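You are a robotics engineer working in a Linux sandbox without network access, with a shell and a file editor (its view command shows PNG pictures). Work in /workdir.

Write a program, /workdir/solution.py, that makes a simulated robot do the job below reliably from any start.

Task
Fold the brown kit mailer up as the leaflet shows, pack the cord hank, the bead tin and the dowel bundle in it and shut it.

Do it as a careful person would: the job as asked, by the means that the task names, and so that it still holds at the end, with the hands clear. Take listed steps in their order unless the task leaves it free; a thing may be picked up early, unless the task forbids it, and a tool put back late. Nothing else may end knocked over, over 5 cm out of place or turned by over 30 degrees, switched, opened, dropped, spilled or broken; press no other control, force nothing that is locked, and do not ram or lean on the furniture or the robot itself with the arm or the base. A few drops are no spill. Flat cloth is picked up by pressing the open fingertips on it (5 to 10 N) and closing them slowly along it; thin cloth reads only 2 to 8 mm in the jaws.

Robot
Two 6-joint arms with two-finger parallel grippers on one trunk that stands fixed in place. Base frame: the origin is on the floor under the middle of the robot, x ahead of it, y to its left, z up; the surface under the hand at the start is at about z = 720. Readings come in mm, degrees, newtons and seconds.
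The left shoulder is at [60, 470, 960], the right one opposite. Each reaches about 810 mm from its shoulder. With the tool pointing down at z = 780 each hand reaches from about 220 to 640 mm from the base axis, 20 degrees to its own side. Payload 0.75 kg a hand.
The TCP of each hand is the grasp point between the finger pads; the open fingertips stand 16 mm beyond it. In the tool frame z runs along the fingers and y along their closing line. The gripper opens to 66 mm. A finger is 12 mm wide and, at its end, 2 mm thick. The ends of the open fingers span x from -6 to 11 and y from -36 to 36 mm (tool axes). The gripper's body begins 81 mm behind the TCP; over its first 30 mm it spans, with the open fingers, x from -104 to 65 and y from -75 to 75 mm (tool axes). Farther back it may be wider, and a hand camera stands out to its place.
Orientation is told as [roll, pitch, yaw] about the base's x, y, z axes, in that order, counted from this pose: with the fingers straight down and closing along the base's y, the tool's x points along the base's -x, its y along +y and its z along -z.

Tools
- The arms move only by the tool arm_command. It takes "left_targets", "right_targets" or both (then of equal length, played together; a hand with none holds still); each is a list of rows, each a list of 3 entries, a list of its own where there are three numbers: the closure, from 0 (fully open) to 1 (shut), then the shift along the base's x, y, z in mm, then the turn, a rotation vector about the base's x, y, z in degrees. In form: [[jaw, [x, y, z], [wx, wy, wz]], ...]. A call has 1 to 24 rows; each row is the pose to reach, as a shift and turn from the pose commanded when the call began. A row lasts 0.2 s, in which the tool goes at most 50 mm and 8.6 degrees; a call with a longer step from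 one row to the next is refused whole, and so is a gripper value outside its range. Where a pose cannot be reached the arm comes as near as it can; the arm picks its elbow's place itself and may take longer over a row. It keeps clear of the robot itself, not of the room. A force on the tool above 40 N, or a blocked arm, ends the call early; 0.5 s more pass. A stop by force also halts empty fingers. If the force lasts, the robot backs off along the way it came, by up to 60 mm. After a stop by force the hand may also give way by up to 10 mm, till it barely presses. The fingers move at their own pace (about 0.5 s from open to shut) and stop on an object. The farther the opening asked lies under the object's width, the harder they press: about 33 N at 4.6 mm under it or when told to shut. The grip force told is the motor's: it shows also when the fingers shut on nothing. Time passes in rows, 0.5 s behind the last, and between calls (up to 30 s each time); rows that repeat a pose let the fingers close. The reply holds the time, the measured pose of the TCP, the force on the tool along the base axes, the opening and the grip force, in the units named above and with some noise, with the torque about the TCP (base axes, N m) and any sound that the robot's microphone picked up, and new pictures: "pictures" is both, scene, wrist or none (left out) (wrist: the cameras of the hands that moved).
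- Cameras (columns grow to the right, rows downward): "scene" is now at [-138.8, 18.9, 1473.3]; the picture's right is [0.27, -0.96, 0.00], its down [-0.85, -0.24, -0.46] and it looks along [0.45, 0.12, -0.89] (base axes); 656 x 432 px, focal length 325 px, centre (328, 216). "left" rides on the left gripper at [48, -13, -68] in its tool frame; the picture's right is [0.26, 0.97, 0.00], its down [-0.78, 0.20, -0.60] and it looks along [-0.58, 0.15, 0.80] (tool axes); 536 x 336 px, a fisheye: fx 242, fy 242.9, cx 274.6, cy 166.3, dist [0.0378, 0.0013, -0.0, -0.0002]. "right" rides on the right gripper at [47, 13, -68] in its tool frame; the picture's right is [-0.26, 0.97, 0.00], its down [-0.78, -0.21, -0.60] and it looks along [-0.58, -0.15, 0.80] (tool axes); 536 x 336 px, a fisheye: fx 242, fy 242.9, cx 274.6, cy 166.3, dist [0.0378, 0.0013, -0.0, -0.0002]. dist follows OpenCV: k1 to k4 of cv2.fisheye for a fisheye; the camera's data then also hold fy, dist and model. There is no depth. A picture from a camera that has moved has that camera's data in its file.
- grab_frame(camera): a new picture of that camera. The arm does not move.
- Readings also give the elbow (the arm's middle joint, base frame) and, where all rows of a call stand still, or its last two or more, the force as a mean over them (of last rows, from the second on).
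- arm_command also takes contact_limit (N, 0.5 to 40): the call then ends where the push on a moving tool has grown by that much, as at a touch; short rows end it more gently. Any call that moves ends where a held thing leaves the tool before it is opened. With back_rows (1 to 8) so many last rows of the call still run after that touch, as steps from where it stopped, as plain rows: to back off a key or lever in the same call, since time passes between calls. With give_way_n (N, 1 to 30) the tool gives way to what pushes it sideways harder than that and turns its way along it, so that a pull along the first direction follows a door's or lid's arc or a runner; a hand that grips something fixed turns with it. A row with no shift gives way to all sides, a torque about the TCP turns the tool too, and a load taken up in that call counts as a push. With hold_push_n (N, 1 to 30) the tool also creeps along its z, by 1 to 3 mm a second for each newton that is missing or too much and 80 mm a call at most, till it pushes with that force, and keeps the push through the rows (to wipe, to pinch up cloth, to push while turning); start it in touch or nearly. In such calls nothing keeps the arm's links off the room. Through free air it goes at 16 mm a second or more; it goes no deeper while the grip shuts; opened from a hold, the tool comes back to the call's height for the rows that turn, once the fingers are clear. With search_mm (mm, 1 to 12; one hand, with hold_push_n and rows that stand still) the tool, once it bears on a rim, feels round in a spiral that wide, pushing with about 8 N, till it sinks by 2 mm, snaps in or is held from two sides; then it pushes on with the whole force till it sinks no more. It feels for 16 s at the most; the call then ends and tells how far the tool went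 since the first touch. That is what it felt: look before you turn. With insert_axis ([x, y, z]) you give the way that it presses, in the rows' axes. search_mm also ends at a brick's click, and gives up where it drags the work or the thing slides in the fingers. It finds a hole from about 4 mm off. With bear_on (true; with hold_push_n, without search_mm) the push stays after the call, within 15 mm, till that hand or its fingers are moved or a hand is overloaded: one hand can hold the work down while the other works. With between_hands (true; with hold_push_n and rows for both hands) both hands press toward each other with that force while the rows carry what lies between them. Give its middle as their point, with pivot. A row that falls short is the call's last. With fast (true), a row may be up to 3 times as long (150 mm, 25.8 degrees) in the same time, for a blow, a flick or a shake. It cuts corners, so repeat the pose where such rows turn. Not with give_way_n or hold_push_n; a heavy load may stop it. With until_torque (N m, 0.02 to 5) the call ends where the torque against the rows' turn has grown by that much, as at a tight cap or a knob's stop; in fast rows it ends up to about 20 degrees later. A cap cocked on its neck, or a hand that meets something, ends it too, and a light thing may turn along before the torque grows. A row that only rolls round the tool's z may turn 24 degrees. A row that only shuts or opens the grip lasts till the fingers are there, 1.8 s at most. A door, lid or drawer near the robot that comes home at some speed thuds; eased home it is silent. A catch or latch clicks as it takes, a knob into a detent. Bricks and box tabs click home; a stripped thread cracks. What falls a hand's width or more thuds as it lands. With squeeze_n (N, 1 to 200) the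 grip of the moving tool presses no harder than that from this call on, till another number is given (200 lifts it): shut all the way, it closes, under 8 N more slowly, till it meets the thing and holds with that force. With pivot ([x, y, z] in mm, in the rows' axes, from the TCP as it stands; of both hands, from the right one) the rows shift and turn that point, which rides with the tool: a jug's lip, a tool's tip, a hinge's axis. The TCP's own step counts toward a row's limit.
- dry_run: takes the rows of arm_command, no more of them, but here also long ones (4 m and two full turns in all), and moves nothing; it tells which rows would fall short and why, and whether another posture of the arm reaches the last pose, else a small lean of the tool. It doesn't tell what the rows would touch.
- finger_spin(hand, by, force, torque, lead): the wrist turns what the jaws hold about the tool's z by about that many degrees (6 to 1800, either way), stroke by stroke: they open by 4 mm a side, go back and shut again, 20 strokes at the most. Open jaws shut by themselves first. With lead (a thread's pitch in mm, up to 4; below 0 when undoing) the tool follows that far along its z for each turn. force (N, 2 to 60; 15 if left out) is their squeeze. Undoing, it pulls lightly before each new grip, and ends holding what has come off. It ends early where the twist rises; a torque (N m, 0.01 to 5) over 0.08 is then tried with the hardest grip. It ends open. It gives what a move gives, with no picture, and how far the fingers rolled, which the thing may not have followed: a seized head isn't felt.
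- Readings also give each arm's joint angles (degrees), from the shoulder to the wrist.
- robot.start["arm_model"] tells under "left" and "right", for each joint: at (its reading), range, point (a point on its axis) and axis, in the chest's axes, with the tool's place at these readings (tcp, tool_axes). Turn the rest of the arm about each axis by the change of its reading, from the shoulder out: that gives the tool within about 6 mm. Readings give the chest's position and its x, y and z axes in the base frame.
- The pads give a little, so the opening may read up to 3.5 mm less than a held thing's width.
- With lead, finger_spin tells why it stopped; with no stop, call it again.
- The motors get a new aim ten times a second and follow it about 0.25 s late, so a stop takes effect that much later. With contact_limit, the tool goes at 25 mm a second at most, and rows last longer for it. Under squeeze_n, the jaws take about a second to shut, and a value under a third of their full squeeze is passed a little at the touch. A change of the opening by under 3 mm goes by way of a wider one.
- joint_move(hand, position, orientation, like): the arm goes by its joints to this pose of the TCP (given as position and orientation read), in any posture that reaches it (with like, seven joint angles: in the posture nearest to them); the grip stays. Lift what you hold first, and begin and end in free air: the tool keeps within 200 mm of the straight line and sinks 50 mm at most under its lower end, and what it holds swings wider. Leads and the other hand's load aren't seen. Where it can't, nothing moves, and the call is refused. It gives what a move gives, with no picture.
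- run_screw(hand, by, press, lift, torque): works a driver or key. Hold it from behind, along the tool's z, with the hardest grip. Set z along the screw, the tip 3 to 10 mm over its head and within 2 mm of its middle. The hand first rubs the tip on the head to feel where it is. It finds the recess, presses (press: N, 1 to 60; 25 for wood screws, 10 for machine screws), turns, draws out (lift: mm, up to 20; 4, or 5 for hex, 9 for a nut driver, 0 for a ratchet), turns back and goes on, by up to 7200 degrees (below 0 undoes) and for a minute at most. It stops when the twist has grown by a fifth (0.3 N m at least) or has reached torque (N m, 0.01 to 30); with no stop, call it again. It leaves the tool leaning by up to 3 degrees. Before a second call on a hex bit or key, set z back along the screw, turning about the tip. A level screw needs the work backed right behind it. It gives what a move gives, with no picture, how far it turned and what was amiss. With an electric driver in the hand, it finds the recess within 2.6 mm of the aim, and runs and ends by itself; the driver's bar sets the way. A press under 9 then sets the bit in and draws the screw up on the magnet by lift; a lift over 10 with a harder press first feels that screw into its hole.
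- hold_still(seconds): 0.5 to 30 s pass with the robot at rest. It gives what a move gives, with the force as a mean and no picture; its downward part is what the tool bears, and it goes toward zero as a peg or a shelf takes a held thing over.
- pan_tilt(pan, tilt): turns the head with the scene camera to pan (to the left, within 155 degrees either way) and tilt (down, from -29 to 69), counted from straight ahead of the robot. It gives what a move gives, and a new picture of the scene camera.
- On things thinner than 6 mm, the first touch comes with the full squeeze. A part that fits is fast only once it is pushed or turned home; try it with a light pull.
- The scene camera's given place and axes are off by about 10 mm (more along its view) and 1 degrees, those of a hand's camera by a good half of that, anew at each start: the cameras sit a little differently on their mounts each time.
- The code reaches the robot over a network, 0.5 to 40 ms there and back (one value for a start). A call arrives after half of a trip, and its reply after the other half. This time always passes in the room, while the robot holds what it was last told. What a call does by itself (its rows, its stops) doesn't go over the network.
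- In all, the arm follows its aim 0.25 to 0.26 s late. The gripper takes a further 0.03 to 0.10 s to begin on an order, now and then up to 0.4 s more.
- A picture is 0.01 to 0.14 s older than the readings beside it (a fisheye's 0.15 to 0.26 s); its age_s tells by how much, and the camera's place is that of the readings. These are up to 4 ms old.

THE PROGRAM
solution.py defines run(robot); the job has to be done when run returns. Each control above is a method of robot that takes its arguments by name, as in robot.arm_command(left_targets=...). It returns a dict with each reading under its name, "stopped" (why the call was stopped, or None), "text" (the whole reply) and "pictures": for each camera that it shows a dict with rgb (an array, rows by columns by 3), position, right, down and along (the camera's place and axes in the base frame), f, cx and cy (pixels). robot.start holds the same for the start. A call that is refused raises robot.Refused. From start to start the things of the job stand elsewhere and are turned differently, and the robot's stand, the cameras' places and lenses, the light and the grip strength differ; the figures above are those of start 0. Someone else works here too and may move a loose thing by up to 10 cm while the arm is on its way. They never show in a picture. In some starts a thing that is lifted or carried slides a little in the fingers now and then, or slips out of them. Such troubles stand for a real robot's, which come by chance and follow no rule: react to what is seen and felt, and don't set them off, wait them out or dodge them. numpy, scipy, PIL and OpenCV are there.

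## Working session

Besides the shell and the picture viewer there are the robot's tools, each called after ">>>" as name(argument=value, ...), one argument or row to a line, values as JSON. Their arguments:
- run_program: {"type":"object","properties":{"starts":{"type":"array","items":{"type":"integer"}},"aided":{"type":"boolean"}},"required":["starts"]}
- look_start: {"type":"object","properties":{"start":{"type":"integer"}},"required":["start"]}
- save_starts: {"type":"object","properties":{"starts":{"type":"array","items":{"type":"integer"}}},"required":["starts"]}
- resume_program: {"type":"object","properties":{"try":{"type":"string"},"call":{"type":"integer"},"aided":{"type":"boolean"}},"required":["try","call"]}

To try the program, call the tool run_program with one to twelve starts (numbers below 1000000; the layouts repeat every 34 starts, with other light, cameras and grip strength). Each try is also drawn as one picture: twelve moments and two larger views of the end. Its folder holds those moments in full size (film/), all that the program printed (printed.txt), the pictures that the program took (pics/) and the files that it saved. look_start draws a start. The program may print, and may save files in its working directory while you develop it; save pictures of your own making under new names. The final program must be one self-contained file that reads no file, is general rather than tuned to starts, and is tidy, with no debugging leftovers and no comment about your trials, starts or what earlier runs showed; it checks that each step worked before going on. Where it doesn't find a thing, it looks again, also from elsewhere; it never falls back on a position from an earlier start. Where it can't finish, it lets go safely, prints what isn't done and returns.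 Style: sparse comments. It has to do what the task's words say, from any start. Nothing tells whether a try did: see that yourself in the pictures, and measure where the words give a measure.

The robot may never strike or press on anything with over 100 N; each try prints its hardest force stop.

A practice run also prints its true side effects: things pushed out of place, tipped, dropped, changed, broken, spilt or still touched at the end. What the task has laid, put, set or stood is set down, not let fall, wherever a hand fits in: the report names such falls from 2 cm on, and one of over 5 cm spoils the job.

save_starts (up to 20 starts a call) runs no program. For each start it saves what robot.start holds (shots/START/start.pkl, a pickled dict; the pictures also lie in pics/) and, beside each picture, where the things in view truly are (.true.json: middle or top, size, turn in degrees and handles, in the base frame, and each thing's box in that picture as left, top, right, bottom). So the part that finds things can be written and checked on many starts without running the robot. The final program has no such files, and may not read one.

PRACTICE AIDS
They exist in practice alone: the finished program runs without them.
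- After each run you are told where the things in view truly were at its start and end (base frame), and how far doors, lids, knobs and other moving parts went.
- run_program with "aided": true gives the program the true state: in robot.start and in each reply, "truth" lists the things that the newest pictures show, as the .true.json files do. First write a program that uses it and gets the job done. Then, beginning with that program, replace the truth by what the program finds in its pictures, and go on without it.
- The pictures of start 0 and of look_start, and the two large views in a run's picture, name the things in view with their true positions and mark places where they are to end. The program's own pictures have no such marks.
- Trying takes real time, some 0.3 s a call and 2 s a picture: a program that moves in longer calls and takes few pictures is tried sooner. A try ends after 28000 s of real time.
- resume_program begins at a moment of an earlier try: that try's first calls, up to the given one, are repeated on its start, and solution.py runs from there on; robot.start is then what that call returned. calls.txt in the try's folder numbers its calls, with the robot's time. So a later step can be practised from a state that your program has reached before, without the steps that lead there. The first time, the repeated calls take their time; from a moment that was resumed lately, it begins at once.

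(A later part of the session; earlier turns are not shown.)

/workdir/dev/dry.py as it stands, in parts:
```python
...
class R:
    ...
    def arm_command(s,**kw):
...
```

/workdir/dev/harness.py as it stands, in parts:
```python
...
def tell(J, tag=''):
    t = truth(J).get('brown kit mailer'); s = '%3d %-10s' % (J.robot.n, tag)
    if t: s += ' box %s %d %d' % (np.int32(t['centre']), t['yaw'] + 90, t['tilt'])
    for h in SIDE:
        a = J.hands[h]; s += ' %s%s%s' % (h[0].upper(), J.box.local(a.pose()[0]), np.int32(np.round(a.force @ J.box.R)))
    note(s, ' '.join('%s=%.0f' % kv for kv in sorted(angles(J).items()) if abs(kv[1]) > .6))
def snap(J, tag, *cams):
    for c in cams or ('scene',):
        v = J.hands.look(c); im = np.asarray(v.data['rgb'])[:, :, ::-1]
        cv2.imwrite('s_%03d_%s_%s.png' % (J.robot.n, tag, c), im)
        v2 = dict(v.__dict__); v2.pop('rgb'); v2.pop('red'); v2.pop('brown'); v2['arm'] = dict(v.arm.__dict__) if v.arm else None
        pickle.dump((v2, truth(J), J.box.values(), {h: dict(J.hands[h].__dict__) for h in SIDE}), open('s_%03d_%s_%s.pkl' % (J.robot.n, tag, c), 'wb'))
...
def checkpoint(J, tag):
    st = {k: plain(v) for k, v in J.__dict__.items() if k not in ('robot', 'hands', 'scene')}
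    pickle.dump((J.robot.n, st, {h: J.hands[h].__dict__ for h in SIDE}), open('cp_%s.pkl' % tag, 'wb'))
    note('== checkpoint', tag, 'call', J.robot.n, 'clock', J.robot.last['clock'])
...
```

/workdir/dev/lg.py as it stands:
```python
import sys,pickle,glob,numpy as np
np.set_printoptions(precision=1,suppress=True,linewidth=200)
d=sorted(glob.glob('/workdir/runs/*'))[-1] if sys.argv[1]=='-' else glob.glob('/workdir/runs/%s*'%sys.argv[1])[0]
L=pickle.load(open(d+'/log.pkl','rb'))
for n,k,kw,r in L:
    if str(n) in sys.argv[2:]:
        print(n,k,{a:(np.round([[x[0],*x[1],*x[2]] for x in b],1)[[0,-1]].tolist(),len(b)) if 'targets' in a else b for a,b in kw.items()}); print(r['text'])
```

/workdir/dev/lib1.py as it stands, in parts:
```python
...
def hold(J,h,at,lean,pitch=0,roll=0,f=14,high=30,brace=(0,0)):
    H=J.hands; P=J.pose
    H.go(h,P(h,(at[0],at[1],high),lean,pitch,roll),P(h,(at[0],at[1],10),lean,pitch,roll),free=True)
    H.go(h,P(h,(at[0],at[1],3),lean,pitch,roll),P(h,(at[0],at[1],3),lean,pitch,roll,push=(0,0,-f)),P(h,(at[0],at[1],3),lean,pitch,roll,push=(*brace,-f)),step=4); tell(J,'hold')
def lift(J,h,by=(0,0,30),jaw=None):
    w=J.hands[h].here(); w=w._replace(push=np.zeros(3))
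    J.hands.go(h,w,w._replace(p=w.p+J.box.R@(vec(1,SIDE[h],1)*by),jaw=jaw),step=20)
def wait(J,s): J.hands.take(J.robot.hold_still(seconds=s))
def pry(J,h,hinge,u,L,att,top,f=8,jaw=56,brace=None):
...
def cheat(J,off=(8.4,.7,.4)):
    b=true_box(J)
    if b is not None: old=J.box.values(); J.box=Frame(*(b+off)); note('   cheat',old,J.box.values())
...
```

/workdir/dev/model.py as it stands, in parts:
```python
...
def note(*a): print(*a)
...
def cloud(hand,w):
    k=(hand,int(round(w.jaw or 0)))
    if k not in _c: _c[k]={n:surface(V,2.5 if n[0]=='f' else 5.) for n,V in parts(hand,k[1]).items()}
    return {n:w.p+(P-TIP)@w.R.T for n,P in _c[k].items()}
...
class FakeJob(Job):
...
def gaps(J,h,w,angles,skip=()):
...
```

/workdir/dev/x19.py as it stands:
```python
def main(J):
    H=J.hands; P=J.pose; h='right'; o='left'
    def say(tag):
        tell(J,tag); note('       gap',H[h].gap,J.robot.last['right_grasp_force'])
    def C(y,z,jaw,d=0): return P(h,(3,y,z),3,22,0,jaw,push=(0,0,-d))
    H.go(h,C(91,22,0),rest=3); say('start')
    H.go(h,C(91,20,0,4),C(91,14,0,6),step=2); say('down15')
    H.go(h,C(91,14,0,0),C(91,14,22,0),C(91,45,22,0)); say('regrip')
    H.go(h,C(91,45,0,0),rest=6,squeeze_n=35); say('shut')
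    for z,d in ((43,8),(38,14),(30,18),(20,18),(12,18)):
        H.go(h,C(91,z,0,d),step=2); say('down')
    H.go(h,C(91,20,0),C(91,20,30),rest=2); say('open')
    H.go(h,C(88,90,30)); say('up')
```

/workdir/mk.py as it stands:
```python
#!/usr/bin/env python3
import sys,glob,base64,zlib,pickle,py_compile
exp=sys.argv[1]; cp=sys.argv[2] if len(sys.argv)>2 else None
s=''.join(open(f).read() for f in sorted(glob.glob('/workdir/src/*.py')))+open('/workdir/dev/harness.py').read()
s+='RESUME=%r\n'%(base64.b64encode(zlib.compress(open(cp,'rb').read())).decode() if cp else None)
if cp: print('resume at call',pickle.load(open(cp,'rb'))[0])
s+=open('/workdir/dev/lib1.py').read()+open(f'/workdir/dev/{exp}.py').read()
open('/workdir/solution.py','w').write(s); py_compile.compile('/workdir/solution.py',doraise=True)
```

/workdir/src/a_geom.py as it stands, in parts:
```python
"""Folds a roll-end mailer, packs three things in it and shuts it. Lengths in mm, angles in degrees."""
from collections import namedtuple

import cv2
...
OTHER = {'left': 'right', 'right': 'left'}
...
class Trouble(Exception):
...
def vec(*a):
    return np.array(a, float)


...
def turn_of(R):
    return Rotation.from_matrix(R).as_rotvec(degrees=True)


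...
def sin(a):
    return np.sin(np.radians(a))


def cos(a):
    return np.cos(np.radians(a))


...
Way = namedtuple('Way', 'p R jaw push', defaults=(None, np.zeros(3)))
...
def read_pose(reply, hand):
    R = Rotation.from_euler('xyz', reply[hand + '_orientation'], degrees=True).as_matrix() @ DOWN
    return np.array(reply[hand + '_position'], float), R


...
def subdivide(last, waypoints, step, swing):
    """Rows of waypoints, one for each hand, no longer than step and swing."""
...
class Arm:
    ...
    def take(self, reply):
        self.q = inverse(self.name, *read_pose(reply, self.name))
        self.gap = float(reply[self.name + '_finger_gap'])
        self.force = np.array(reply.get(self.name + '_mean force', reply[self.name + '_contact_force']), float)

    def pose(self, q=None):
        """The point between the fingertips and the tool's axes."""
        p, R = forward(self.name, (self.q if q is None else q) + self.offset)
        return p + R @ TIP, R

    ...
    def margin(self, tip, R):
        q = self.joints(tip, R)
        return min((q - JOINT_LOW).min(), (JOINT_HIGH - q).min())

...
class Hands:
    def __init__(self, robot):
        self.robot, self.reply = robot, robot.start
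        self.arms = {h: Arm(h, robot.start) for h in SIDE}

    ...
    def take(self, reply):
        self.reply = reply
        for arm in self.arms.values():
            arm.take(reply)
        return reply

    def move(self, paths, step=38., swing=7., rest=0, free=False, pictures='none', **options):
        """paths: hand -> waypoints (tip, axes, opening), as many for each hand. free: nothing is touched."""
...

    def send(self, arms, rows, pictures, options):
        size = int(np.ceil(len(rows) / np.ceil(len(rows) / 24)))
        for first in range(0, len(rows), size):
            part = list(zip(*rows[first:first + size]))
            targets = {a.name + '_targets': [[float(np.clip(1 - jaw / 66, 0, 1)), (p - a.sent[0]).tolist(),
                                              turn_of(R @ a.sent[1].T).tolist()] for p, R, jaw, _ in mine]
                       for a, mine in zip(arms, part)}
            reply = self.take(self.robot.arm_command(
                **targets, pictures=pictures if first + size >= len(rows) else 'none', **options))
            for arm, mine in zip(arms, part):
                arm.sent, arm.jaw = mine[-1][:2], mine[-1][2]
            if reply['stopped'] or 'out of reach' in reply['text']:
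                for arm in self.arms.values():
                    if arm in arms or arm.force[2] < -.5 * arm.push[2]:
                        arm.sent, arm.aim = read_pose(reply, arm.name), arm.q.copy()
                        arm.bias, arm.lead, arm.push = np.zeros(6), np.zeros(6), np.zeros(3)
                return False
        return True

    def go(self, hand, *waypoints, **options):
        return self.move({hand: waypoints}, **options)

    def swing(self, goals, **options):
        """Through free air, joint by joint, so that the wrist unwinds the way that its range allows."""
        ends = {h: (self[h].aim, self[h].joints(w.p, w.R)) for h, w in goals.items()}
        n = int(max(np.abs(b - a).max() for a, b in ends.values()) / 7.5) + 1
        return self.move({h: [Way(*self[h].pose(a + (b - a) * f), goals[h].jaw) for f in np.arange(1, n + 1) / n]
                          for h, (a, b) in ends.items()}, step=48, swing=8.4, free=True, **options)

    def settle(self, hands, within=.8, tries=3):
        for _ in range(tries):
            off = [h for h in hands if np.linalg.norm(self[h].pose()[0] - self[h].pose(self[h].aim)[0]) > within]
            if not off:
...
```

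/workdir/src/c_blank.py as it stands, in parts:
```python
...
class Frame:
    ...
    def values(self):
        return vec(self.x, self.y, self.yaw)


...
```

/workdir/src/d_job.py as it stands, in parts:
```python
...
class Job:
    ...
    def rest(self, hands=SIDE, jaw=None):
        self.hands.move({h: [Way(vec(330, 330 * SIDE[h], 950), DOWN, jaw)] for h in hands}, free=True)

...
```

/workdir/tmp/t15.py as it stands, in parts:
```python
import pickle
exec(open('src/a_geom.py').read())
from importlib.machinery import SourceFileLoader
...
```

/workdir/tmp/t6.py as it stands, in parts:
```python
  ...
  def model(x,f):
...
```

>>> resume_program(
  try="048_start14",
  call=175,
  aided=true,
)

```text
start 14: the program ran to its end; ended at 343 s after 11 calls; force stops 0; side effects: none; picture: runs/049_start14/film.png
truly, at the start (base frame, mm): brown kit mailer middle [343.0, 16.0, 721.0], turned -91.0 degrees; cord hank middle [587.0, 211.0, 730.0], turned -115.0 degrees; brown kit mailer inside top [347.0, 16.0, 723.0], turned -91.0 degrees; bead tin middle [462.0, 215.0, 730.0], turned 17.0 degrees; dowel bundle middle [479.0, -205.0, 728.0], turned -31.0 degrees; brown kit mailer right back ear middle [423.0, -99.0, 721.0], turned to 0.0 degrees (shut 90.0, open 0.0); brown kit mailer right outer wall middle [341.0, -107.0, 721.0], turned to -0.0 degrees (shut 90.0, open 0.0); brown kit mailer right wall top middle [340.0, -139.0, 721.0], turned to 0.0 degrees (shut 90.0, open 0.0); brown kit mailer right inner wall middle [339.0, -171.0, 721.0], turned to 0.0 degrees (shut 90.0, open 0.0); brown kit mailer right lid wing middle [506.0, -91.0, 721.0], turned to 0.0 degrees (shut 90.0, open 0.0); brown kit mailer back wall middle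 [427.0, 14.0, 721.0], turned to -0.0 degrees (shut 90.0, open 0.0); brown kit mailer right front ear middle [259.0, -96.0, 721.0], turned to -0.0 degrees (shut 90.0, open 0.0); brown kit mailer left wall top middle [347.0, 171.0, 721.0], turned to 0.0 degrees (shut 90.0, open 0.0); brown kit mailer left inner wall middle [347.0, 202.0, 721.0], turned to 0.0 degrees (shut 90.0, open 0.0); brown kit mailer left outer wall middle [346.0, 138.0, 721.0], turned to -0.0 degrees (shut 90.0, open 0.0); brown kit mailer lid middle [508.0, 12.0, 721.0], turned to -0.0 degrees (shut 90.0, open 0.0)
truly, at the end (base frame, mm): brown kit mailer middle [414.0, 11.0, 721.0], turned -88.0 degrees; brown kit mailer inside top [418.0, 11.0, 723.0], turned -88.0 degrees; bead tin middle [479.0, 214.0, 730.0], turned 23.0 degrees; dowel bundle middle [515.0, -209.0, 728.0], turned -42.0 degrees; brown kit mailer right wall top middle [416.0, -80.0, 780.0], turned to 78.9 degrees (shut 90.0, open 0.0); brown kit mailer left front ear middle [378.0, 101.0, 751.0], turned to 87.3 degrees (shut 90.0, open 0.0); brown kit mailer right lid wing middle [476.0, -89.0, 833.0], turned to 20.7 degrees (shut 90.0, open 0.0); brown kit mailer left back ear middle [445.0, 104.0, 752.0], turned to 84.1 degrees (shut 90.0, open 0.0); brown kit mailer front wall middle [357.0, 9.0, 750.0], turned to 83.9 degrees (shut 90.0, open 0.0); brown kit mailer right inner wall middle [416.0, -76.0, 752.0], turned to 100.2 degrees (shut 90.0, open 0.0); brown kit mailer back wall middle [471.0, 12.0, 750.0], turned to 82.9 degrees (shut 90.0, open 0.0); brown kit mailer left outer wall middle [410.0, 133.0, 722.0], turned to 0.3 degrees (shut 90.0, open 0.0); brown kit mailer right outer wall middle [416.0,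 -83.0, 751.0], turned to 89.6 degrees (shut 90.0, open 0.0); brown kit mailer right back ear middle [450.0, -78.0, 752.0], turned to 89.4 degrees (shut 90.0, open 0.0); brown kit mailer right front ear middle [383.0, -80.0, 751.0], turned to 89.4 degrees (shut 90.0, open 0.0); brown kit mailer lid middle [481.0, 13.0, 831.0], turned to 0.4 degrees (shut 90.0, open 0.0)
truly, parts that move: brown kit mailer right back ear turns from 90 (shut) to 0 (open) degrees: 0 at the start, 0 to 92.3 on the way, 89.4 at the end; brown kit mailer right outer wall turns from 90 (shut) to 0 (open) degrees: -0 at the start, -0 to 90.7 on the way, 89.6 at the end; brown kit mailer right wall top turns from 90 (shut) to 0 (open) degrees: 0 at the start, 0 to 82 on the way, 78.9 at the end; brown kit mailer right inner wall turns from 90 (shut) to 0 (open) degrees: 0 at the start, 0 to 112 on the way, 100.2 at the end; brown kit mailer right lid wing turns from 90 (shut) to 0 (open) degrees: 0 at the start, 0 to 20.8 on the way, 20.7 at the end; brown kit mailer back wall turns from 90 (shut) to 0 (open) degrees: -0 at the start, -0 to 82.9 on the way, 82.9 at the end; brown kit mailer right front ear turns from 90 (shut) to 0 (open) degrees: -0 at the start, -0 to 94 on the way, 89.4 at the end; brown kit mailer left wall top turns from 90 (shut) to 0 (open) degrees: 0 at the start, -0.8 to 0 on the way, -0.8 at the end
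```

```bash
cd /workdir; cut -c1-260 $(ls -d runs/* | tail -1)/out.txt
```

```text
176 start      box [411  10 722] 3 0 L[ 2.8 42.4  4.6][0 0 1] R[  3.5 -91.4  21.7][ 6  7 -8] B=82 F=84 lBE=84 lFE=87 lT=-1 rBE=90 rFE=90 rI=110 rO=90 rT=70 rW=21
       gap 9.0 16.0
177 down15     box [412  11 722] 3 0 L[ 3.  42.5  4.6][0 0 1] R[  4.6 -89.9  21.3][-4 -3 14] B=82 F=84 lBE=84 lFE=87 lT=-1 rBE=90 rFE=90 rI=111 rO=90 rT=70 rW=21
       gap 9.0 16.0
178 regrip     box [411   8 722] 2 0 L[ 2.  41.7  4.8][0 0 1] R[  2.6 -89.   47.6][ 4  6 -2] B=82 F=84 lBE=84 lFE=87 lT=-1 rBE=89 rFE=89 rI=88 rO=87 rT=57 rW=21
       gap 22.4 1.4
179 shut       box [412   9 722] 2 0 L[ 3. 42.  5.][-1  2  1] R[  3.3 -91.8  48.6][ 4  4 -1] B=82 F=84 lBE=84 lFE=87 lT=-1 rBE=90 rFE=90 rI=112 rO=90 rT=68 rW=21
       gap 8.6 27.4
180 down       box [412  10 722] 2 0 L[ 3.  42.   5.1][-2  2  0] R[  2.9 -92.1  47.5][ 0  1 15] B=82 F=84 lBE=84 lFE=87 lT=-1 rBE=90 rFE=90 rI=112 rO=90 rT=68 rW=21
       gap 8.6 27.3
181 down       box [412  10 721] 2 0 L[ 2.9 42.   5. ][-1  2  0] R[  3.3 -91.4  47.3][-7 -7 27] B=82 F=84 lBE=84 lFE=87 lT=-1 rBE=90 rFE=90 rI=112 rO=90 rT=68 rW=21
       gap 8.6 27.0
182 down       box [413  11 722] 2 0 L[ 2.9 42.   5. ][-2  2  1] R[  4.6 -90.4  44.8][-12 -13  33] B=82 F=84 lBE=84 lFE=87 lT=-1 rBE=90 rFE=90 rI=108 rO=90 rT=72 rW=21
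       gap 9.0 26.6
183 down       box [413  11 722] 2 0 L[ 2.9 41.9  5. ][-1  2  0] R[  6.3 -90.4  35.3][-10 -12  34] B=82 F=84 lBE=84 lFE=87 lT=-1 rBE=90 rFE=90 rI=103 rO=90 rT=77 rW=21
       gap 9.0 26.9
184 down       box [413  11 722] 2 0 L[ 2.8 41.9  5. ][-1  1  1] R[  7.8 -90.9  28.4][-11 -12  34] B=83 F=84 lBE=84 lFE=87 lT=-1 rBE=90 rFE=90 rI=101 rO=90 rT=80 rW=21
       gap 9.0 27.1
185 open       box [414  11 721] 2 0 L[ 2.8 41.9  5. ][-1  2  1] R[  6.8 -90.   28.2][ 1  2 -3] B=83 F=84 lBE=84 lFE=87 lT=-1 rBE=89 rFE=89 rI=100 rO=90 rT=79 rW=21
       gap 29.8 0.1
186 up         box [414  11 721] 2 0 L[ 2.8 41.9  5. ][-1  1  1] R[  6.  -84.2  95. ][ 0  1 -6] B=83 F=84 lBE=84 lFE=87 rBE=89 rFE=89 rI=100 rO=90 rT=79 rW=21
       gap 29.8 0.0
```

```bash
cd /workdir; python3 - <<'EOF'
import pickle
L=pickle.load(open('runs/049_start14/log.pkl','rb'))
for n,k,kw,r in L:
    if n in (182,183,184): print(n,[ (a,b) for a,b in r.items() if a not in('truth','text') and not a.startswith(('left','chest'))]); 
print(L[7][3]['text'])
EOF
cat runs/049_start14/calls.txt | tail -12 | cut -c1-200
```

```text
182 [('stopped', None), ('clock', 337.4), ('right_position', [418.2, -84.6, 781.2]), ('right_orientation', [2.4, -21.8, 2.9]), ('right_contact_force', [-11.3, -13.3, 32.8]), ('right_ft_torque', [-0.36, -0.08, 0.11]), ('right_finger_gap', 9.0), ('right_grasp_force', 26.6), ('right_joint angles', [52.7, 39.2, 0.0, 89.6, -24.9, 37.5, 67.3]), ('right_elbow', [203.1, -282.0, 1155.0]), ("right joints allow a turn about the tool's z of", [100.0, -240.0]), ('head pan, tilt', [0.0, 57.9])]
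183 [('stopped', None), ('clock', 338.9), ('right_position', [420.0, -84.5, 771.8]), ('right_orientation', [2.2, -21.8, 3.0]), ('right_contact_force', [-9.1, -12.1, 33.9]), ('right_ft_torque', [-0.51, 0.14, -0.12]), ('right_finger_gap', 9.0), ('right_grasp_force', 26.9), ('right_joint angles', [52.5, 40.6, 0.0, 89.2, -25.4, 36.8, 67.7]), ('right_elbow', [206.2, -279.1, 1149.0]), ("right joints allow a turn about the tool's z of", [100.0, -240.0]), ('head pan, tilt', [0.0, 57.9])]
184 [('stopped', None), ('clock', 340.2), ('right_position', [421.6, -84.9, 764.9]), ('right_orientation', [2.3, -21.8, 2.6]), ('right_contact_force', [-10.3, -12.6, 34.0]), ('right_ft_torque', [-0.52, 0.13, -0.12]), ('right_finger_gap', 9.0), ('right_grasp_force', 27.1), ('right_joint angles', [52.4, 41.6, 0.0, 88.8, -25.8, 36.3, 68.5]), ('right_elbow', [209.0, -277.0, 1145.1]), ("right joints allow a turn about the tool's z of", [100.0, -240.0]), ('head pan, tilt', [0.0, 57.9])]
clock: 338.9
left_position: [398.9, 43.7, 740.9]
left_orientation: [14.5, 12.6, 178.7]
left_contact_force: [-0.7, 2.0, -0.3]
left_ft_torque: [-0.12, -0.16, -0.05]
left_finger_gap: 0.0
left_grasp_force: 21.4
left_joint angles: [51.6, 45.2, 0.0, 86.5, -0.3, 29.1, -131.1]
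left_elbow: [218.0, 270.0, 1129.0]
right_position: [420.0, -84.5, 771.8]
right_orientation: [2.2, -21.8, 3.0]
right_contact_force: [-9.1, -12.1, 33.9]
right_ft_torque: [-0.51, 0.14, -0.12]
right_finger_gap: 9.0
right_grasp_force: 26.9
right_joint angles: [52.5, 40.6, 0.0, 89.2, -25.4, 36.8, 67.7]
right_elbow: [206.2, -279.1, 1149.0]
right joints allow a turn about the tool's z of: [100.0, -240.0]
chest position: [-0.7, -0.2, 959.9]
chest axes: [[1.0, 0.0, 0.0005], [0.0, 1.0, 0.0001], [-0.0005, -0.0001, 1.0]]
head pan, tilt: [0.0, 57.9]
175 327.9 s arm_command
176 329.2 s arm_command
177 330.5 s arm_command
178 331.8 s arm_command
179 334.2 s arm_command
180 334.9 s arm_command
181 336.0 s arm_command
182 337.4 s arm_command
183 338.9 s arm_command
184 340.2 s arm_command
185 341.7 s arm_command
186 342.6 s arm_command
```

View /workdir/runs/049_start14/film.png

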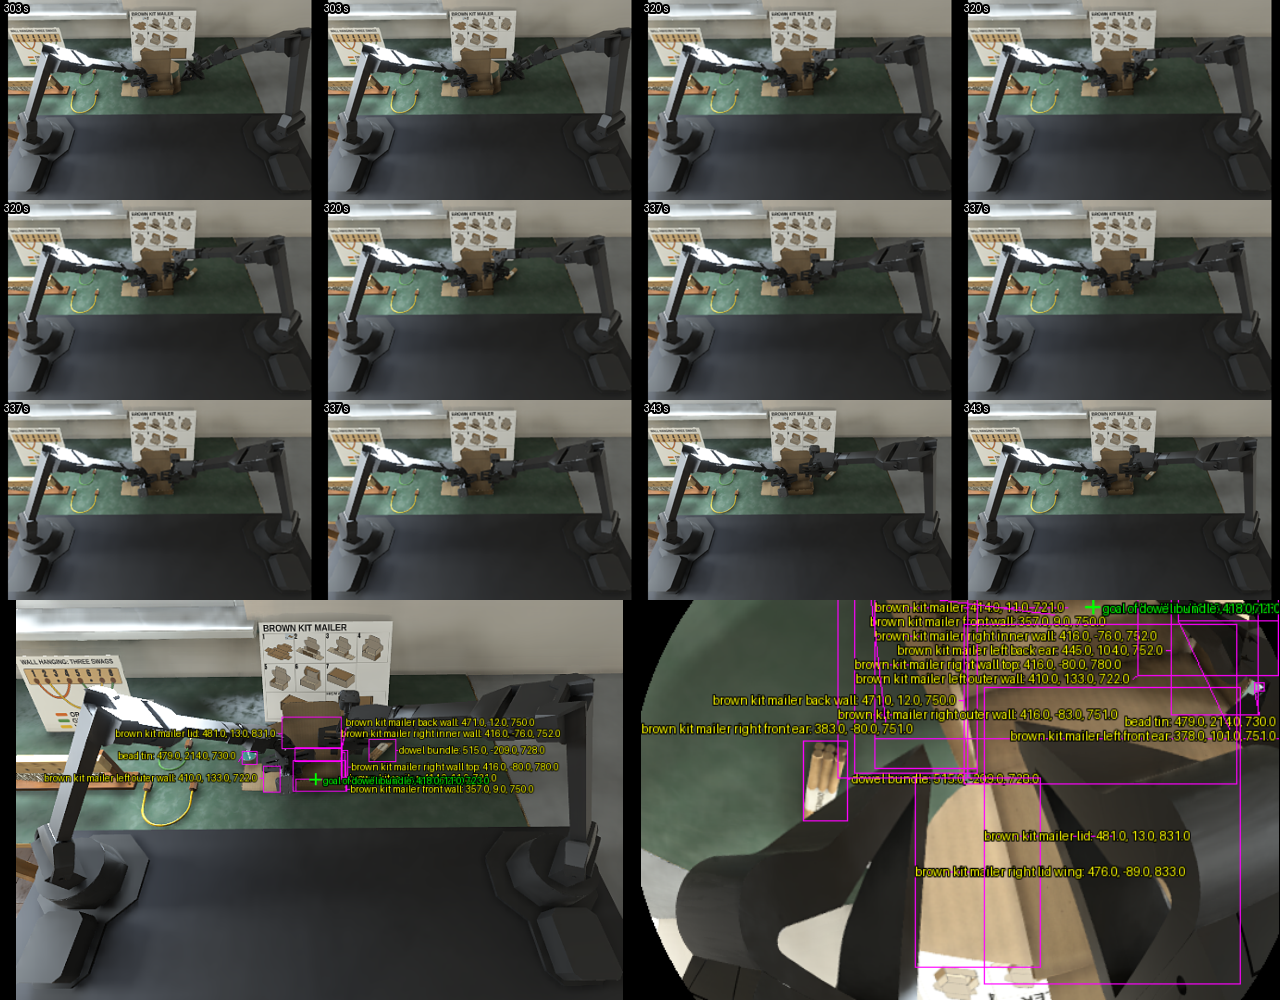

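```bash
cd /workdir; cat >> dev/x19.py <<'EOF'
    checkpoint(J,'latched'); lift(J,o,(0,60,110)); cheat(J)
    def D(x,z,d=0): return P(h,(x,88,z),8,22,0,0,push=(0,0,-d))
    H.go(h,D(0,85),D(0,68),free=True)
    for d in (6,14,22,28):
        H.go(h,D(0,62,d),step=3,rest=3); say('top%d'%d)
    H.go(h,D(0,62),D(0,90)); say('up')
    checkpoint(J,'pressed')
EOF
./mk.py x19 runs/048_start14/cp_shut.pkl; python3 dev/dry.py | tail -1
```

```text
resume at call 175
dry run ok, 23 s
```

>>> resume_program(
  try="048_start14",
  call=175,
  aided=true,
)

```text
start 14: the program ran to its end; ended at 352 s after 18 calls; force stops 0; side effects: none; picture: runs/050_start14/film.png
truly, at the start (base frame, mm): brown kit mailer middle [343.0, 16.0, 721.0], turned -91.0 degrees; cord hank middle [587.0, 211.0, 730.0], turned -115.0 degrees; brown kit mailer inside top [347.0, 16.0, 723.0], turned -91.0 degrees; bead tin middle [462.0, 215.0, 730.0], turned 17.0 degrees; dowel bundle middle [479.0, -205.0, 728.0], turned -31.0 degrees; brown kit mailer right back ear middle [423.0, -99.0, 721.0], turned to 0.0 degrees (shut 90.0, open 0.0); brown kit mailer right outer wall middle [341.0, -107.0, 721.0], turned to -0.0 degrees (shut 90.0, open 0.0); brown kit mailer right wall top middle [340.0, -139.0, 721.0], turned to 0.0 degrees (shut 90.0, open 0.0); brown kit mailer right inner wall middle [339.0, -171.0, 721.0], turned to 0.0 degrees (shut 90.0, open 0.0); brown kit mailer right lid wing middle [506.0, -91.0, 721.0], turned to 0.0 degrees (shut 90.0, open 0.0); brown kit mailer back wall middle [427.0, 14.0, 721.0], turned to -0.0 degrees (shut 90.0, open 0.0); brown kit mailer right front ear middle [259.0, -96.0, 721.0], turned to -0.0 degrees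 (shut 90.0, open 0.0); brown kit mailer left wall top middle [347.0, 171.0, 721.0], turned to 0.0 degrees (shut 90.0, open 0.0); brown kit mailer left inner wall middle [347.0, 202.0, 721.0], turned to 0.0 degrees (shut 90.0, open 0.0); brown kit mailer left outer wall middle [346.0, 138.0, 721.0], turned to -0.0 degrees (shut 90.0, open 0.0); brown kit mailer lid middle [508.0, 12.0, 721.0], turned to -0.0 degrees (shut 90.0, open 0.0)
truly, at the end (base frame, mm): brown kit mailer middle [412.0, 7.0, 721.0], turned -88.0 degrees; brown kit mailer inside top [416.0, 7.0, 723.0], turned -88.0 degrees; bead tin middle [478.0, 213.0, 730.0], turned 23.0 degrees; dowel bundle middle [515.0, -209.0, 728.0], turned -42.0 degrees; brown kit mailer right wall top middle [414.0, -83.0, 780.0], turned to 88.2 degrees (shut 90.0, open 0.0); brown kit mailer right lid wing middle [472.0, -93.0, 833.0], turned to 20.7 degrees (shut 90.0, open 0.0); brown kit mailer left lid wing middle [474.0, 112.0, 832.0], turned to 0.1 degrees (shut 90.0, open 0.0); brown kit mailer right inner wall middle [414.0, -79.0, 751.0], turned to 91.1 degrees (shut 90.0, open 0.0); brown kit mailer right outer wall middle [414.0, -87.0, 751.0], turned to 89.4 degrees (shut 90.0, open 0.0); brown kit mailer right back ear middle [448.0, -82.0, 752.0], turned to 89.4 degrees (shut 90.0, open 0.0); brown kit mailer right front ear middle [381.0, -84.0, 751.0], turned to 89.4 degrees (shut 90.0, open 0.0); brown kit mailer left front ear middle [376.0, 97.0, 751.0], turned to 87.3 degrees (shut 90.0, open 0.0); brown kit mailer lid middle [477.0, 9.0, 831.0], turned to 0.6 degrees (shut 90.0, open 0.0); brown kit mailer left back ear middle [443.0, 100.0, 752.0], turned to 84.1 degrees (shut 90.0, open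 0.0); brown kit mailer back wall middle [469.0, 8.0, 751.0], turned to 83.8 degrees (shut 90.0, open 0.0); brown kit mailer front wall middle [355.0, 5.0, 750.0], turned to 83.9 degrees (shut 90.0, open 0.0)
truly, parts that move: brown kit mailer right back ear turns from 90 (shut) to 0 (open) degrees: 0 at the start, 0 to 91 on the way, 89.4 at the end; brown kit mailer right outer wall turns from 90 (shut) to 0 (open) degrees: -0 at the start, -0 to 90.5 on the way, 89.4 at the end; brown kit mailer right wall top turns from 90 (shut) to 0 (open) degrees: 0 at the start, 0 to 89.4 on the way, 88.2 at the end; brown kit mailer right inner wall turns from 90 (shut) to 0 (open) degrees: 0 at the start, 0 to 111.7 on the way, 91.1 at the end; brown kit mailer right lid wing turns from 90 (shut) to 0 (open) degrees: 0 at the start, 0 to 20.7 on the way, 20.7 at the end; brown kit mailer back wall turns from 90 (shut) to 0 (open) degrees: -0 at the start, -0 to 83.8 on the way, 83.8 at the end; brown kit mailer right front ear turns from 90 (shut) to 0 (open) degrees: -0 at the start, -0 to 90.1 on the way, 89.4 at the end; brown kit mailer left wall top turns from 90 (shut) to 0 (open) degrees: 0 at the start, -0.8 to 0 on the way, -0.8 at the end
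```

```bash
cd /workdir; cut -c1-260 $(ls -d runs/* | tail -1)/out.txt | tail -n +15
```

```text
183 down       box [412  10 722] 2 0 L[ 2.8 41.7  5. ][-1  2  1] R[  5.8 -91.6  34.7][-11 -12  33] B=82 F=84 lBE=84 lFE=87 lT=-1 rBE=90 rFE=90 rI=104 rO=90 rT=76 rW=21
       gap 9.0 27.0
184 down       box [412  10 722] 2 0 L[ 2.8 41.7  5. ][0 1 1] R[  7.6 -91.7  26.6][-10 -10  33] B=83 F=84 lBE=84 lFE=87 lT=-1 rBE=90 rFE=90 rI=102 rO=90 rT=78 rW=21
       gap 8.6 26.8
185 open       box [413  10 721] 2 0 L[ 2.7 41.7  4.9][-2  2  1] R[  6.6 -91.   26.4][ 2  2 -4] B=83 F=84 lBE=84 lFE=87 lT=-1 rBE=89 rFE=89 rI=102 rO=90 rT=77 rW=21
       gap 29.8 0.0
186 up         box [413  10 721] 2 0 L[ 2.7 41.6  4.9][-1  2  2] R[  5.9 -84.8  95.1][ 0  1 -6] B=83 F=84 lBE=84 lFE=87 lT=-1 rBE=89 rFE=89 rI=102 rO=90 rT=77 rW=21
       gap 29.8 0.0
== checkpoint latched call 186 clock 342.5
   cheat [416.4  10.7   2.4] [421.4  10.7   2.4]
   !! 189 ['heard: click, click']
189 top6       box [413  10 721] 2 0 L[ -0.5  98.6 120.2][ 6 -8 -5] R[  0.  -88.3  63.5][ 1  1 14] B=83 F=84 lBE=84 lFE=87 rBE=91 rFE=90 rI=99 rO=90 rT=80 rW=21
       gap 0.0 21.2
190 top14      box [413  10 721] 2 0 L[ -0.6  98.8 120.4][ 6 -8 -4] R[  0.1 -88.2  63.3][ 2  3 21] B=83 F=84 lBE=84 lFE=87 rBE=91 rFE=90 rI=97 rO=90 rT=82 rW=21
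       gap 0.0 21.5
191 top22      box [413  10 721] 2 0 L[ -0.7  98.9 120.6][ 5 -7 -4] R[  0.2 -88.6  62.9][ 0  0 26] B=83 F=84 lBE=84 lFE=87 rBE=90 rFE=90 rI=94 rO=90 rT=86 rW=21
       gap 0.0 20.8
192 top28      box [413  10 722] 2 0 L[ -0.8  99.1 120.7][ 5 -6 -4] R[  0.2 -88.9  62.3][ 1  1 33] B=84 F=84 lBE=84 lFE=87 rBE=90 rFE=90 rI=91 rO=90 rT=89 rW=21
       gap 0.0 20.8
193 up         box [412   7 721] 2 0 L[ -0.7  99.2 120.8][ 5 -6 -4] R[ -0. -90.  89.][ 0  0 -5] B=84 F=84 lBE=84 lFE=87 rBE=89 rFE=89 rI=91 rO=89 rT=88 rW=21
       gap 0.0 21.5
== checkpoint pressed call 193 clock 352.0
```

```bash
cd /workdir; python3 - <<'EOF'
s=open('src/a_geom.py').read()
old=s[s.index("    def send(self"):s.index("    def go(self")]
new='''    def send(self, arms, rows, pictures, options):
        while rows:
            size = int(np.ceil(len(rows) / np.ceil(len(rows) / 24)))
            part = list(zip(*rows[:size]))
            targets = {a.name + '_targets': [[float(np.clip(1 - jaw / 66, 0, 1)), (p - a.sent[0]).tolist(),
                                              turn_of(R @ a.sent[1].T).tolist()] for p, R, jaw, _ in mine]
                       for a, mine in zip(arms, part)}
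            reply = self.take(self.robot.arm_command(**targets, pictures='none' if rows[size:] else pictures, **options))
            for arm, mine in zip(arms, part):
                arm.sent, arm.jaw = mine[-1][:2], mine[-1][2]
            self.heard += ' '.join(line for line in reply['text'].split('\\n') if line.startswith('heard'))
            stop = reply['stopped'] or ''
            if 'left the tool' in stop and not self.carrying:
                # A flap slid off the fingers. The stop has eased both hands, so both take up their aims again.
                idle = [a for a in self.arms.values() if a not in arms]
                rows = [row + [Way(*a.sent, a.jaw) for a in idle] for row in rows[int(re.search(r'row (\\d+)', stop)[1]):] or rows[-1:]]
                arms = arms + idle
                for arm in arms:
                    arm.sent = read_pose(reply, arm.name)
                rows = subdivide([Way(*a.sent, w.jaw) for a, w in zip(arms, rows[0])], rows, 49.5, 8.5)
            elif stop or 'out of reach' in reply['text']:
                for arm in self.arms.values():
                    if stop or arm in arms:
                        arm.sent, arm.aim = read_pose(reply, arm.name), arm.q.copy()
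                        arm.bias, arm.lead, arm.push = np.zeros(6), np.zeros(6), np.zeros(3)
                return False
            else:
                rows = rows[size:]
        return True

'''
s=s.replace(old,new).replace("from collections import namedtuple\n","import re\nfrom collections import namedtuple\n")
s=s.replace("        self.robot, self.reply = robot, robot.start\n","        self.robot, self.reply, self.heard, self.carrying = robot, robot.start, '', False\n")
open('src/a_geom.py','w').write(s)
EOF
cat > tmp/q2.py <<'EOF'
exec(open('/workdir/dev/model.py').read())
from itertools import product
OUT=vec(0,1,0)
for bx in ((400,0,0),):
  J=FakeJob(Frame(*bx)); h='right'; o='left'
  W=[J.pose(h,(-8,y,z),l,p,0,j,finger=OUT) for y,z,j,l,p in ((96,47,60,45,0),(96,47,52,20,0),(96,42,48,12,15),(96,28,44,8,22),(96,22,30,4,22))]
  T=cKDTree(np.vstack([c[::3] for w in W for c in cloud(h,w).values()]))
  ang={'front':88,'back':88,'left outer':90,'left top':90,'left inner':90,'left front ear':90,'left back ear':90}
  res=[]
  for x,y,lean,pitch,roll in product((-10,0,10),(30,40,50),(10,15,20),(5,10,15),(140,160,180,200)):
    w=J.pose(o,(x,y,3),lean,pitch,roll)
    m=min(FakeJob(Frame(400+dx,dy,dyaw)).hands[o].margin(*FakeJob(Frame(400+dx,dy,dyaw)).pose(o,(x,y,3),lean,pitch,roll)[:2]) for dx,dy,dyaw in ((-20,-20,-6),(20,20,6),(20,-20,6),(-20,20,-6)))
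    if m<3: continue
    hh=T.query(np.vstack(list(cloud(o,w).values()))[::3])[0].min()
    if hh<16: continue
    g=gaps(J,o,w,ang); res.append((round(min(hh-10,g[0]),1),round(hh),round(g[0]),g[1],round(m),(x,y,lean,pitch,roll)))
  for r in sorted(res,reverse=True)[:10]: print(r)
EOF
time python3 tmp/q2.py
```

```text
(np.float64(0.0), 26, 0, 'f-/left inner', 12, (-10, 50, 20, 10, 140))
(np.float64(0.0), 26, 0, 'f-/left inner', 7, (0, 50, 20, 15, 140))
(np.float64(0.0), 26, 0, 'cam/left wing', 15, (10, 50, 20, 5, 180))
(np.float64(0.0), 25, 0, 'r-/left front ear', 15, (-10, 50, 20, 5, 180))
(np.float64(0.0), 25, 0, 'cam/left wing', 15, (0, 50, 20, 5, 180))
(np.float64(0.0), 25, 0, 'cam/left wing', 14, (10, 50, 20, 10, 180))
(np.float64(0.0), 24, 0, 'r-/left front ear', 13, (0, 50, 20, 10, 180))
(np.float64(0.0), 24, 0, 'f-/left inner', 5, (-10, 50, 20, 15, 140))
(np.float64(0.0), 24, 0, 'cam/left wing', 7, (10, 50, 20, 15, 200))
(np.float64(0.0), 23, 0, 'r-/left front ear', 12, (-10, 50, 20, 10, 180))
real	0m7.730s
user	0m7.239s
sys	0m0.231s
```

```bash
cd /workdir; cat >> tmp/q2.py <<'EOF'
print()
W=[J.pose(h,(-5,y,z),l,p,0,j,finger=OUT) for y,z,j,l,p in ((96,47,60,45,0),(96,47,46,22,0),(96,40,40,15,14),(96,28,36,13,22),(96,24,24,8,22),(95,24,10,3,22))]
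T=cKDTree(np.vstack([c[::3] for w in W for c in cloud(h,w).values()]))
for a in ((0,42,15,10,180),(0,36,15,10,180),(0,40,12,10,180),(0,32,18,10,180),(-5,36,15,8,180)):
    w=J.pose(o,(*a[:2],3),*a[2:]); print(a,T.query(np.vstack(list(cloud(o,w).values()))[::3])[0].min().round(),gaps(J,o,w,ang))
EOF
python3 tmp/q2.py | tail -5
cat >> dev/lib1.py <<'EOF'
def say(J,h,tag):
    tell(J,tag); note('       gap',J.hands[h].gap,J.robot.last[h+'_grasp_force'])
def side_wall(J,h):
    H=J.hands; P=J.pose; o=OTHER[h]
    H.swing({o:P(o,(0,70,130),15,10,180,0),h:P(h,(0,215,70),6,0,0,56)})
    hold(J,o,(0,36),15,10,180,f=17,high=90)
    a=pry(J,h,(0,155),(0,1),58,(6,0,0),66,f=8)
    if not a: raise Trouble('pry')
    lift(J,h,(0,14,8))
    H.go(h,P(h,(0,235,50),30,0,0,0),P(h,(0,215,8),45,0,0),free=True)
    def A(b,r=77): return P(h,(0,93.2+r*cos(b),1.4+r*sin(b)),46,0,0,push=1.6*vec(0,-sin(b),cos(b)))
    H.go(h,P(h,(0,172,6),45,0,0),*[A(b) for b in (10,25,40,55,70,82)],step=12); tell(J,'b82')
    def T(y,z,fy=0,fz=0): return P(h,(0,y,z),48,0,0,push=(0,-fy,-fz))
    H.go(h,T(92,74,3),T(87,68,3.5,6),T(83,62,3,15),T(82,56,2.5,24),step=3); wait(J,2); tell(J,'pressed')
    H.go(h,T(82,60,1,2),T(84,68),T(110,78),T(150,85),step=20); tell(J,'off')
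    def O(y,z,jaw,lean,pitch,fy=0,fz=0): return P(h,(-4,y,z),lean,pitch,0,jaw,push=(0,-fy,-fz),finger=OUT)
    H.go(h,O(165,50,60,45,0),O(142,34,60,45,0),free=True)
    def B(b,r=46): return O(93.2+r*cos(b)+1.4*sin(b),1.4+r*sin(b),60,45,0,2.5*sin(b),-2.5*cos(b))
    H.go(h,B(50),B(65),B(80),B(89),step=10); tell(J,'up')
    H.go(h,O(96,47,46,22,0,2),O(96,40,40,15,14,2),O(96,32,36,13,22,2,1),O(96,34,22,7,22,1.5),O(95,42,12,3,22,1),step=8,swing=5,squeeze_n=35); say(J,h,'rolled')
    def C(z,jaw=0,d=0): return P(h,(-4,90.3,z),2,22,0,jaw,push=(0,0,-d))
    H.go(h,C(45,10)); H.go(h,C(45),rest=3); say(J,h,'shut')
    H.go(h,C(43,0,8),C(38,0,14),C(30,0,18),C(20,0,18),C(14,0,18),step=3); say(J,h,'drawn')
    H.go(h,C(22),C(22,26),rest=1); H.go(h,C(85,26)); say(J,h,'open')
    def D(z,d=0): return P(h,(-4,88,z),8,22,0,0,push=(0,0,-d))
    H.go(h,D(85),D(68),free=True)
    H.heard=''; H.go(h,D(62,8),D(62,16),D(62,26),step=3,rest=4); say(J,h,'top')
    H.go(h,D(62),D(90)); lift(J,o,(0,10,90)); tell(J,'done')
EOF
cat > dev/x20.py <<'EOF'
def main(J):
    H=J.hands; P=J.pose
    H.move({'left':[P('left',(-10,200,140),10,10,180)],'right':[P('right',(-10,190,140),8,10,0)]},free=True); cheat(J)
    side_wall(J,'left')
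    J.rest(jaw=66); snap(J,'box','scene')
    checkpoint(J,'box')
EOF
./mk.py x20 runs/050_start14/cp_pressed.pkl; python3 dev/dry.py
```

```text
(0, 42, 15, 10, 180) 14.0 (np.float64(1.0268511850527768), 'r-/left inner')
(0, 36, 15, 10, 180) 9.0 (np.float64(6.477485543666753), 'r-/left inner')
(0, 40, 12, 10, 180) 7.0 (np.float64(6.19762572344412), 'r-/left inner')
(0, 32, 18, 10, 180) 10.0 (np.float64(6.554074791169307), 'r-/left inner')
(-5, 36, 15, 8, 180) 8.0 (np.float64(6.680540960468401), 'r-/left inner')
resume at call 193
call 213 hands 11 apart
call 214 hands 11 apart
call 215 hands 11 apart
call 216 hands 6 apart
call 217 hands 5 apart
call 222 hands 24 apart
       gap 0.0 0.1
222 done       L[-4. 88. 90.][ 0 -1  0] R[ -0. -46.  93.][0 0 0] 
Traceback (most recent call last):
  File "/workdir/dev/dry.py", line 26, in <module>
    try: G['main'](J); print('dry run ok, %.0f s'%r.clock)
         ~~~~~~~~~^^^
  File "solution.py", line 759, in main
    J.rest(jaw=66); snap(J,'box','scene')
    ~~~~~~^^^^^^^^
  File "solution.py", line 569, in rest
    self.hands.move({h: [Way(vec(330, 330 * SIDE[h], 950), DOWN, jaw)] for h in hands}, free=True)
    ~~~~~~~~~~~~~~~^^^^^^^^^^^^^^^^^^^^^^^^^^^^^^^^^^^^^^^^^^^^^^^^^^^^^^^^^^^^^^^^^^^^^^^^^^^^^^^
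  File "solution.py", line 196, in move
    raise Trouble("a place is out of the %s hand's reach" % arm.name)
dry.Trouble: a place is out of the right hand's reach
```

>>> resume_program(
  try="050_start14",
  call=193,
  aided=true,
)

```text
start 14: the program ran to its end; ended at 365 s after 7 calls; force stops 0; side effects: kit box is still touched; picture: runs/051_start14/film.png
truly, at the start (base frame, mm): brown kit mailer middle [343.0, 16.0, 721.0], turned -91.0 degrees; cord hank middle [587.0, 211.0, 730.0], turned -115.0 degrees; brown kit mailer inside top [347.0, 16.0, 723.0], turned -91.0 degrees; bead tin middle [462.0, 215.0, 730.0], turned 17.0 degrees; dowel bundle middle [479.0, -205.0, 728.0], turned -31.0 degrees; brown kit mailer right back ear middle [423.0, -99.0, 721.0], turned to 0.0 degrees (shut 90.0, open 0.0); brown kit mailer right outer wall middle [341.0, -107.0, 721.0], turned to -0.0 degrees (shut 90.0, open 0.0); brown kit mailer right wall top middle [340.0, -139.0, 721.0], turned to 0.0 degrees (shut 90.0, open 0.0); brown kit mailer right inner wall middle [339.0, -171.0, 721.0], turned to 0.0 degrees (shut 90.0, open 0.0); brown kit mailer right lid wing middle [506.0, -91.0, 721.0], turned to 0.0 degrees (shut 90.0, open 0.0); brown kit mailer back wall middle [427.0, 14.0, 721.0], turned to -0.0 degrees (shut 90.0, open 0.0); brown kit mailer right front ear middle [259.0, -96.0, 721.0], turned to -0.0 degrees (shut 90.0, open 0.0); brown kit mailer left wall top middle [347.0, 171.0, 721.0], turned to 0.0 degrees (shut 90.0, open 0.0); brown kit mailer left inner wall middle [347.0, 202.0, 721.0], turned to 0.0 degrees (shut 90.0, open 0.0); brown kit mailer left outer wall middle [346.0, 138.0, 721.0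], turned to -0.0 degrees (shut 90.0, open 0.0); brown kit mailer lid middle [508.0, 12.0, 721.0], turned to -0.0 degrees (shut 90.0, open 0.0)
truly, at the end (base frame, mm): brown kit mailer middle [412.0, 7.0, 721.0], turned -88.0 degrees; cord hank middle [587.0, 211.0, 730.0], turned -115.0 degrees; brown kit mailer inside top [416.0, 7.0, 723.0], turned -88.0 degrees; dowel bundle middle [515.0, -209.0, 728.0], turned -42.0 degrees; brown kit mailer left wall top middle [408.0, 162.0, 722.0], turned to -0.8 degrees (shut 90.0, open 0.0); brown kit mailer left inner wall middle [407.0, 194.0, 722.0], turned to 0.7 degrees (shut 90.0, open 0.0); brown kit mailer right inner wall middle [414.0, -79.0, 751.0], turned to 91.1 degrees (shut 90.0, open 0.0); brown kit mailer left outer wall middle [408.0, 129.0, 722.0], turned to 0.1 degrees (shut 90.0, open 0.0); brown kit mailer right outer wall middle [414.0, -87.0, 751.0], turned to 89.5 degrees (shut 90.0, open 0.0); brown kit mailer right back ear middle [448.0, -82.0, 752.0], turned to 89.4 degrees (shut 90.0, open 0.0); brown kit mailer front wall middle [355.0, 5.0, 750.0], turned to 83.9 degrees (shut 90.0, open 0.0); brown kit mailer right wall top middle [414.0, -83.0, 780.0], turned to 88.2 degrees (shut 90.0, open 0.0); brown kit mailer back wall middle [469.0, 9.0, 750.0], turned to 83.8 degrees (shut 90.0, open 0.0); brown kit mailer left front ear middle [376.0, 97.0, 751.0], turned to 87.3 degrees (shut 90.0, open 0.0); brown kit mailer left back ear middle [443.0, 100.0, 752.0], turned to 84.1 degrees (shut 90.0, open 0.0); brown kit mailer lid middle [477.0, 9.0, 831.0], turned to 0.6 degrees (shut 90.0, open 0.0)
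truly, parts that move: brown kit mailer right back ear turns from 90 (shut) to 0 (open) degrees: 0 at the start, 0 to 91 on the way, 89.4 at the end; brown kit mailer right outer wall turns from 90 (shut) to 0 (open) degrees: -0 at the start, -0 to 90.5 on the way, 89.5 at the end; brown kit mailer right wall top turns from 90 (shut) to 0 (open) degrees: 0 at the start, 0 to 89.4 on the way, 88.2 at the end; brown kit mailer right inner wall turns from 90 (shut) to 0 (open) degrees: 0 at the start, 0 to 111.7 on the way, 91.1 at the end; brown kit mailer right lid wing turns from 90 (shut) to 0 (open) degrees: 0 at the start, 0 to 20.7 on the way, 20.7 at the end; brown kit mailer back wall turns from 90 (shut) to 0 (open) degrees: -0 at the start, -0 to 83.8 on the way, 83.8 at the end; brown kit mailer right front ear turns from 90 (shut) to 0 (open) degrees: -0 at the start, -0 to 90.1 on the way, 89.4 at the end; brown kit mailer left wall top turns from 90 (shut) to 0 (open) degrees: 0 at the start, -0.8 to 0 on the way, -0.8 at the end
```

```bash
cd /workdir; cut -c1-260 $(ls -d runs/* | tail -1)/out.txt
```

```text
   cheat [421.4  10.7   2.4] [420.4   7.7   2.4]
197 hold       box [412   7 721] 2 0 L[ -0.3 213.2  74.5][-5  5  1] R[ -0.6 -35.7   3.4][ 5  5 20] B=84 F=84 lI=1 lT=-1 rBE=89 rFE=89 rI=91 rO=90 rT=88 rW=21
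   edge 39.8 5.5 from 70.1 2.1
Traceback (most recent call last):
  File "solution.py", line 662, in run
    try: main(J)
         ~~~~^^^
  File "solution.py", line 758, in main
    side_wall(J,'left')
    ~~~~~~~~~^^^^^^^^^^
  File "solution.py", line 734, in side_wall
    if not a: raise Trouble('pry')
              ^^^^^^^^^^^^^^^^^^^^
<run_path>.Trouble: pry
```

```bash
cd /workdir; cat dev/ps.py; python3 dev/lg.py - 198 199 200 | grep -v "^right_\|^chest\|^head\|elbow\|right joints" | cut -c1-330; python3 dev/ps.py - runs/050_start14/cp_pressed.pkl left 198 200
```

```text
# poses of a run's calls in the box frame of a checkpoint: ps.py run cp hand first last
import sys,pickle,glob
exec(open('/workdir/dev/model.py').read())
run=sorted(glob.glob('/workdir/runs/*'))[-1] if sys.argv[1]=='-' else glob.glob('/workdir/runs/%s*'%sys.argv[1])[0]
n,st,arms=pickle.load(open(sys.argv[2],'rb')); box=Frame(*st['box'][1]); h=sys.argv[3]
A=FakeArm(h); A.__dict__.update(arms[h]); print('offset',A.offset,box.values())
for n,k,kw,r in pickle.load(open(run+'/log.pkl','rb')):
    if int(sys.argv[4])<=n<=int(sys.argv[5]) and h+'_position' in r:
        A.take(r); p,R=A.pose(); g=A.gap/2*R[:,1]
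        print(n,'f+',box.local(p+g),'f-',box.local(p-g),'z',box.R.T@R[:,2]*57.3,'y',box.R.T@R[:,1]*57.3,'F',A.force,'q',A.q)
198 arm_command {'left_targets': ([[0.2, -4.9, -12.9, -29.7, -0.5, 0.2, -0.6], [0.2, -2.8, -16.0, -60.5, -0.8, -0.1, -0.9]], 2), 'pictures': 'none'}
clock: 362.3
left_position: [406.2, 199.7, 749.7]
left_orientation: [-3.5, -1.0, -3.7]
left_contact_force: [-5.5, 4.2, 3.2]
left_ft_torque: [0.19, 0.17, -0.02]
left_finger_gap: 55.7
left_grasp_force: 0.0
left_joint angles: [36.9, 36.0, 0.0, 100.8, 3.8, 40.5, 30.3]
left joints allow a turn about the tool's z of: [200.0, -140.0]
199 arm_command {'left_targets': ([[0.2, 3.7, -2.5, -1.7, -0.8, -0.5, 0.0], [0.2, 1.3, -1.1, -10.4, -0.4, -0.1, -0.0]], 4), 'pictures': 'none'}
clock: 363.6
left_position: [409.3, 196.4, 740.3]
left_orientation: [-4.1, -1.5, -4.2]
left_contact_force: [-2.9, 2.1, 4.1]
left_ft_torque: [0.2, 0.19, -0.07]
left_finger_gap: 55.7
left_grasp_force: 0.0
left_joint angles: [36.9, 37.5, 0.0, 100.3, 4.3, 38.8, 29.3]
left joints allow a turn about the tool's z of: [200.0, -140.0]
200 arm_command {'left_targets': ([[0.2, -2.6, -5.6, 1.6, 0.0, 0.2, 0.0], [0.2, -10.8, -33.3, 6.0, -0.8, -0.3, -1.7]], 5), 'pictures': 'none'}
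clock: 365.1
left_position: [395.8, 165.9, 743.8]
left_orientation: [-4.5, -1.5, -5.7]
left_contact_force: [-4.1, 3.5, 2.5]
left_ft_torque: [0.18, 0.24, -0.03]
left_finger_gap: 55.7
left_grasp_force: 0.1
left_joint angles: [41.0, 38.1, 0.0, 98.1, 4.3, 40.1, 31.9]
left joints allow a turn about the tool's z of: [200.0, -140.0]
offset [-2.4  0.3 -0.6  3.1  1.4  1.8] [421.4  10.7   2.4]
198 f+ [ -5.2 225.3  11.9] f- [ -4.8 169.8  16.4] z [ -1.3  -4.6 -57.1] y [-0.4 57.1 -4.6] F [-5.5  4.2  3.2] q [ 36.9  35.8 101.    3.7  40.5  30.4]
199 f+ [ -1.6 222.    2.1] f- [ -1.7 166.5   7.2] z [ -0.9  -5.2 -57.1] y [ 0.1 57.1 -5.2] F [-2.9  2.1  4.1] q [ 36.9  37.4 100.4   4.2  38.8  29.4]
200 f+ [-14.8 191.7   5.5] f- [-16.5 136.3  10.9] z [ -1.1  -5.6 -57. ] y [ 1.7 57.  -5.6] F [-4.1  3.5  2.5] q [40.9 38.  98.2  4.4 40.1 31.9]
```

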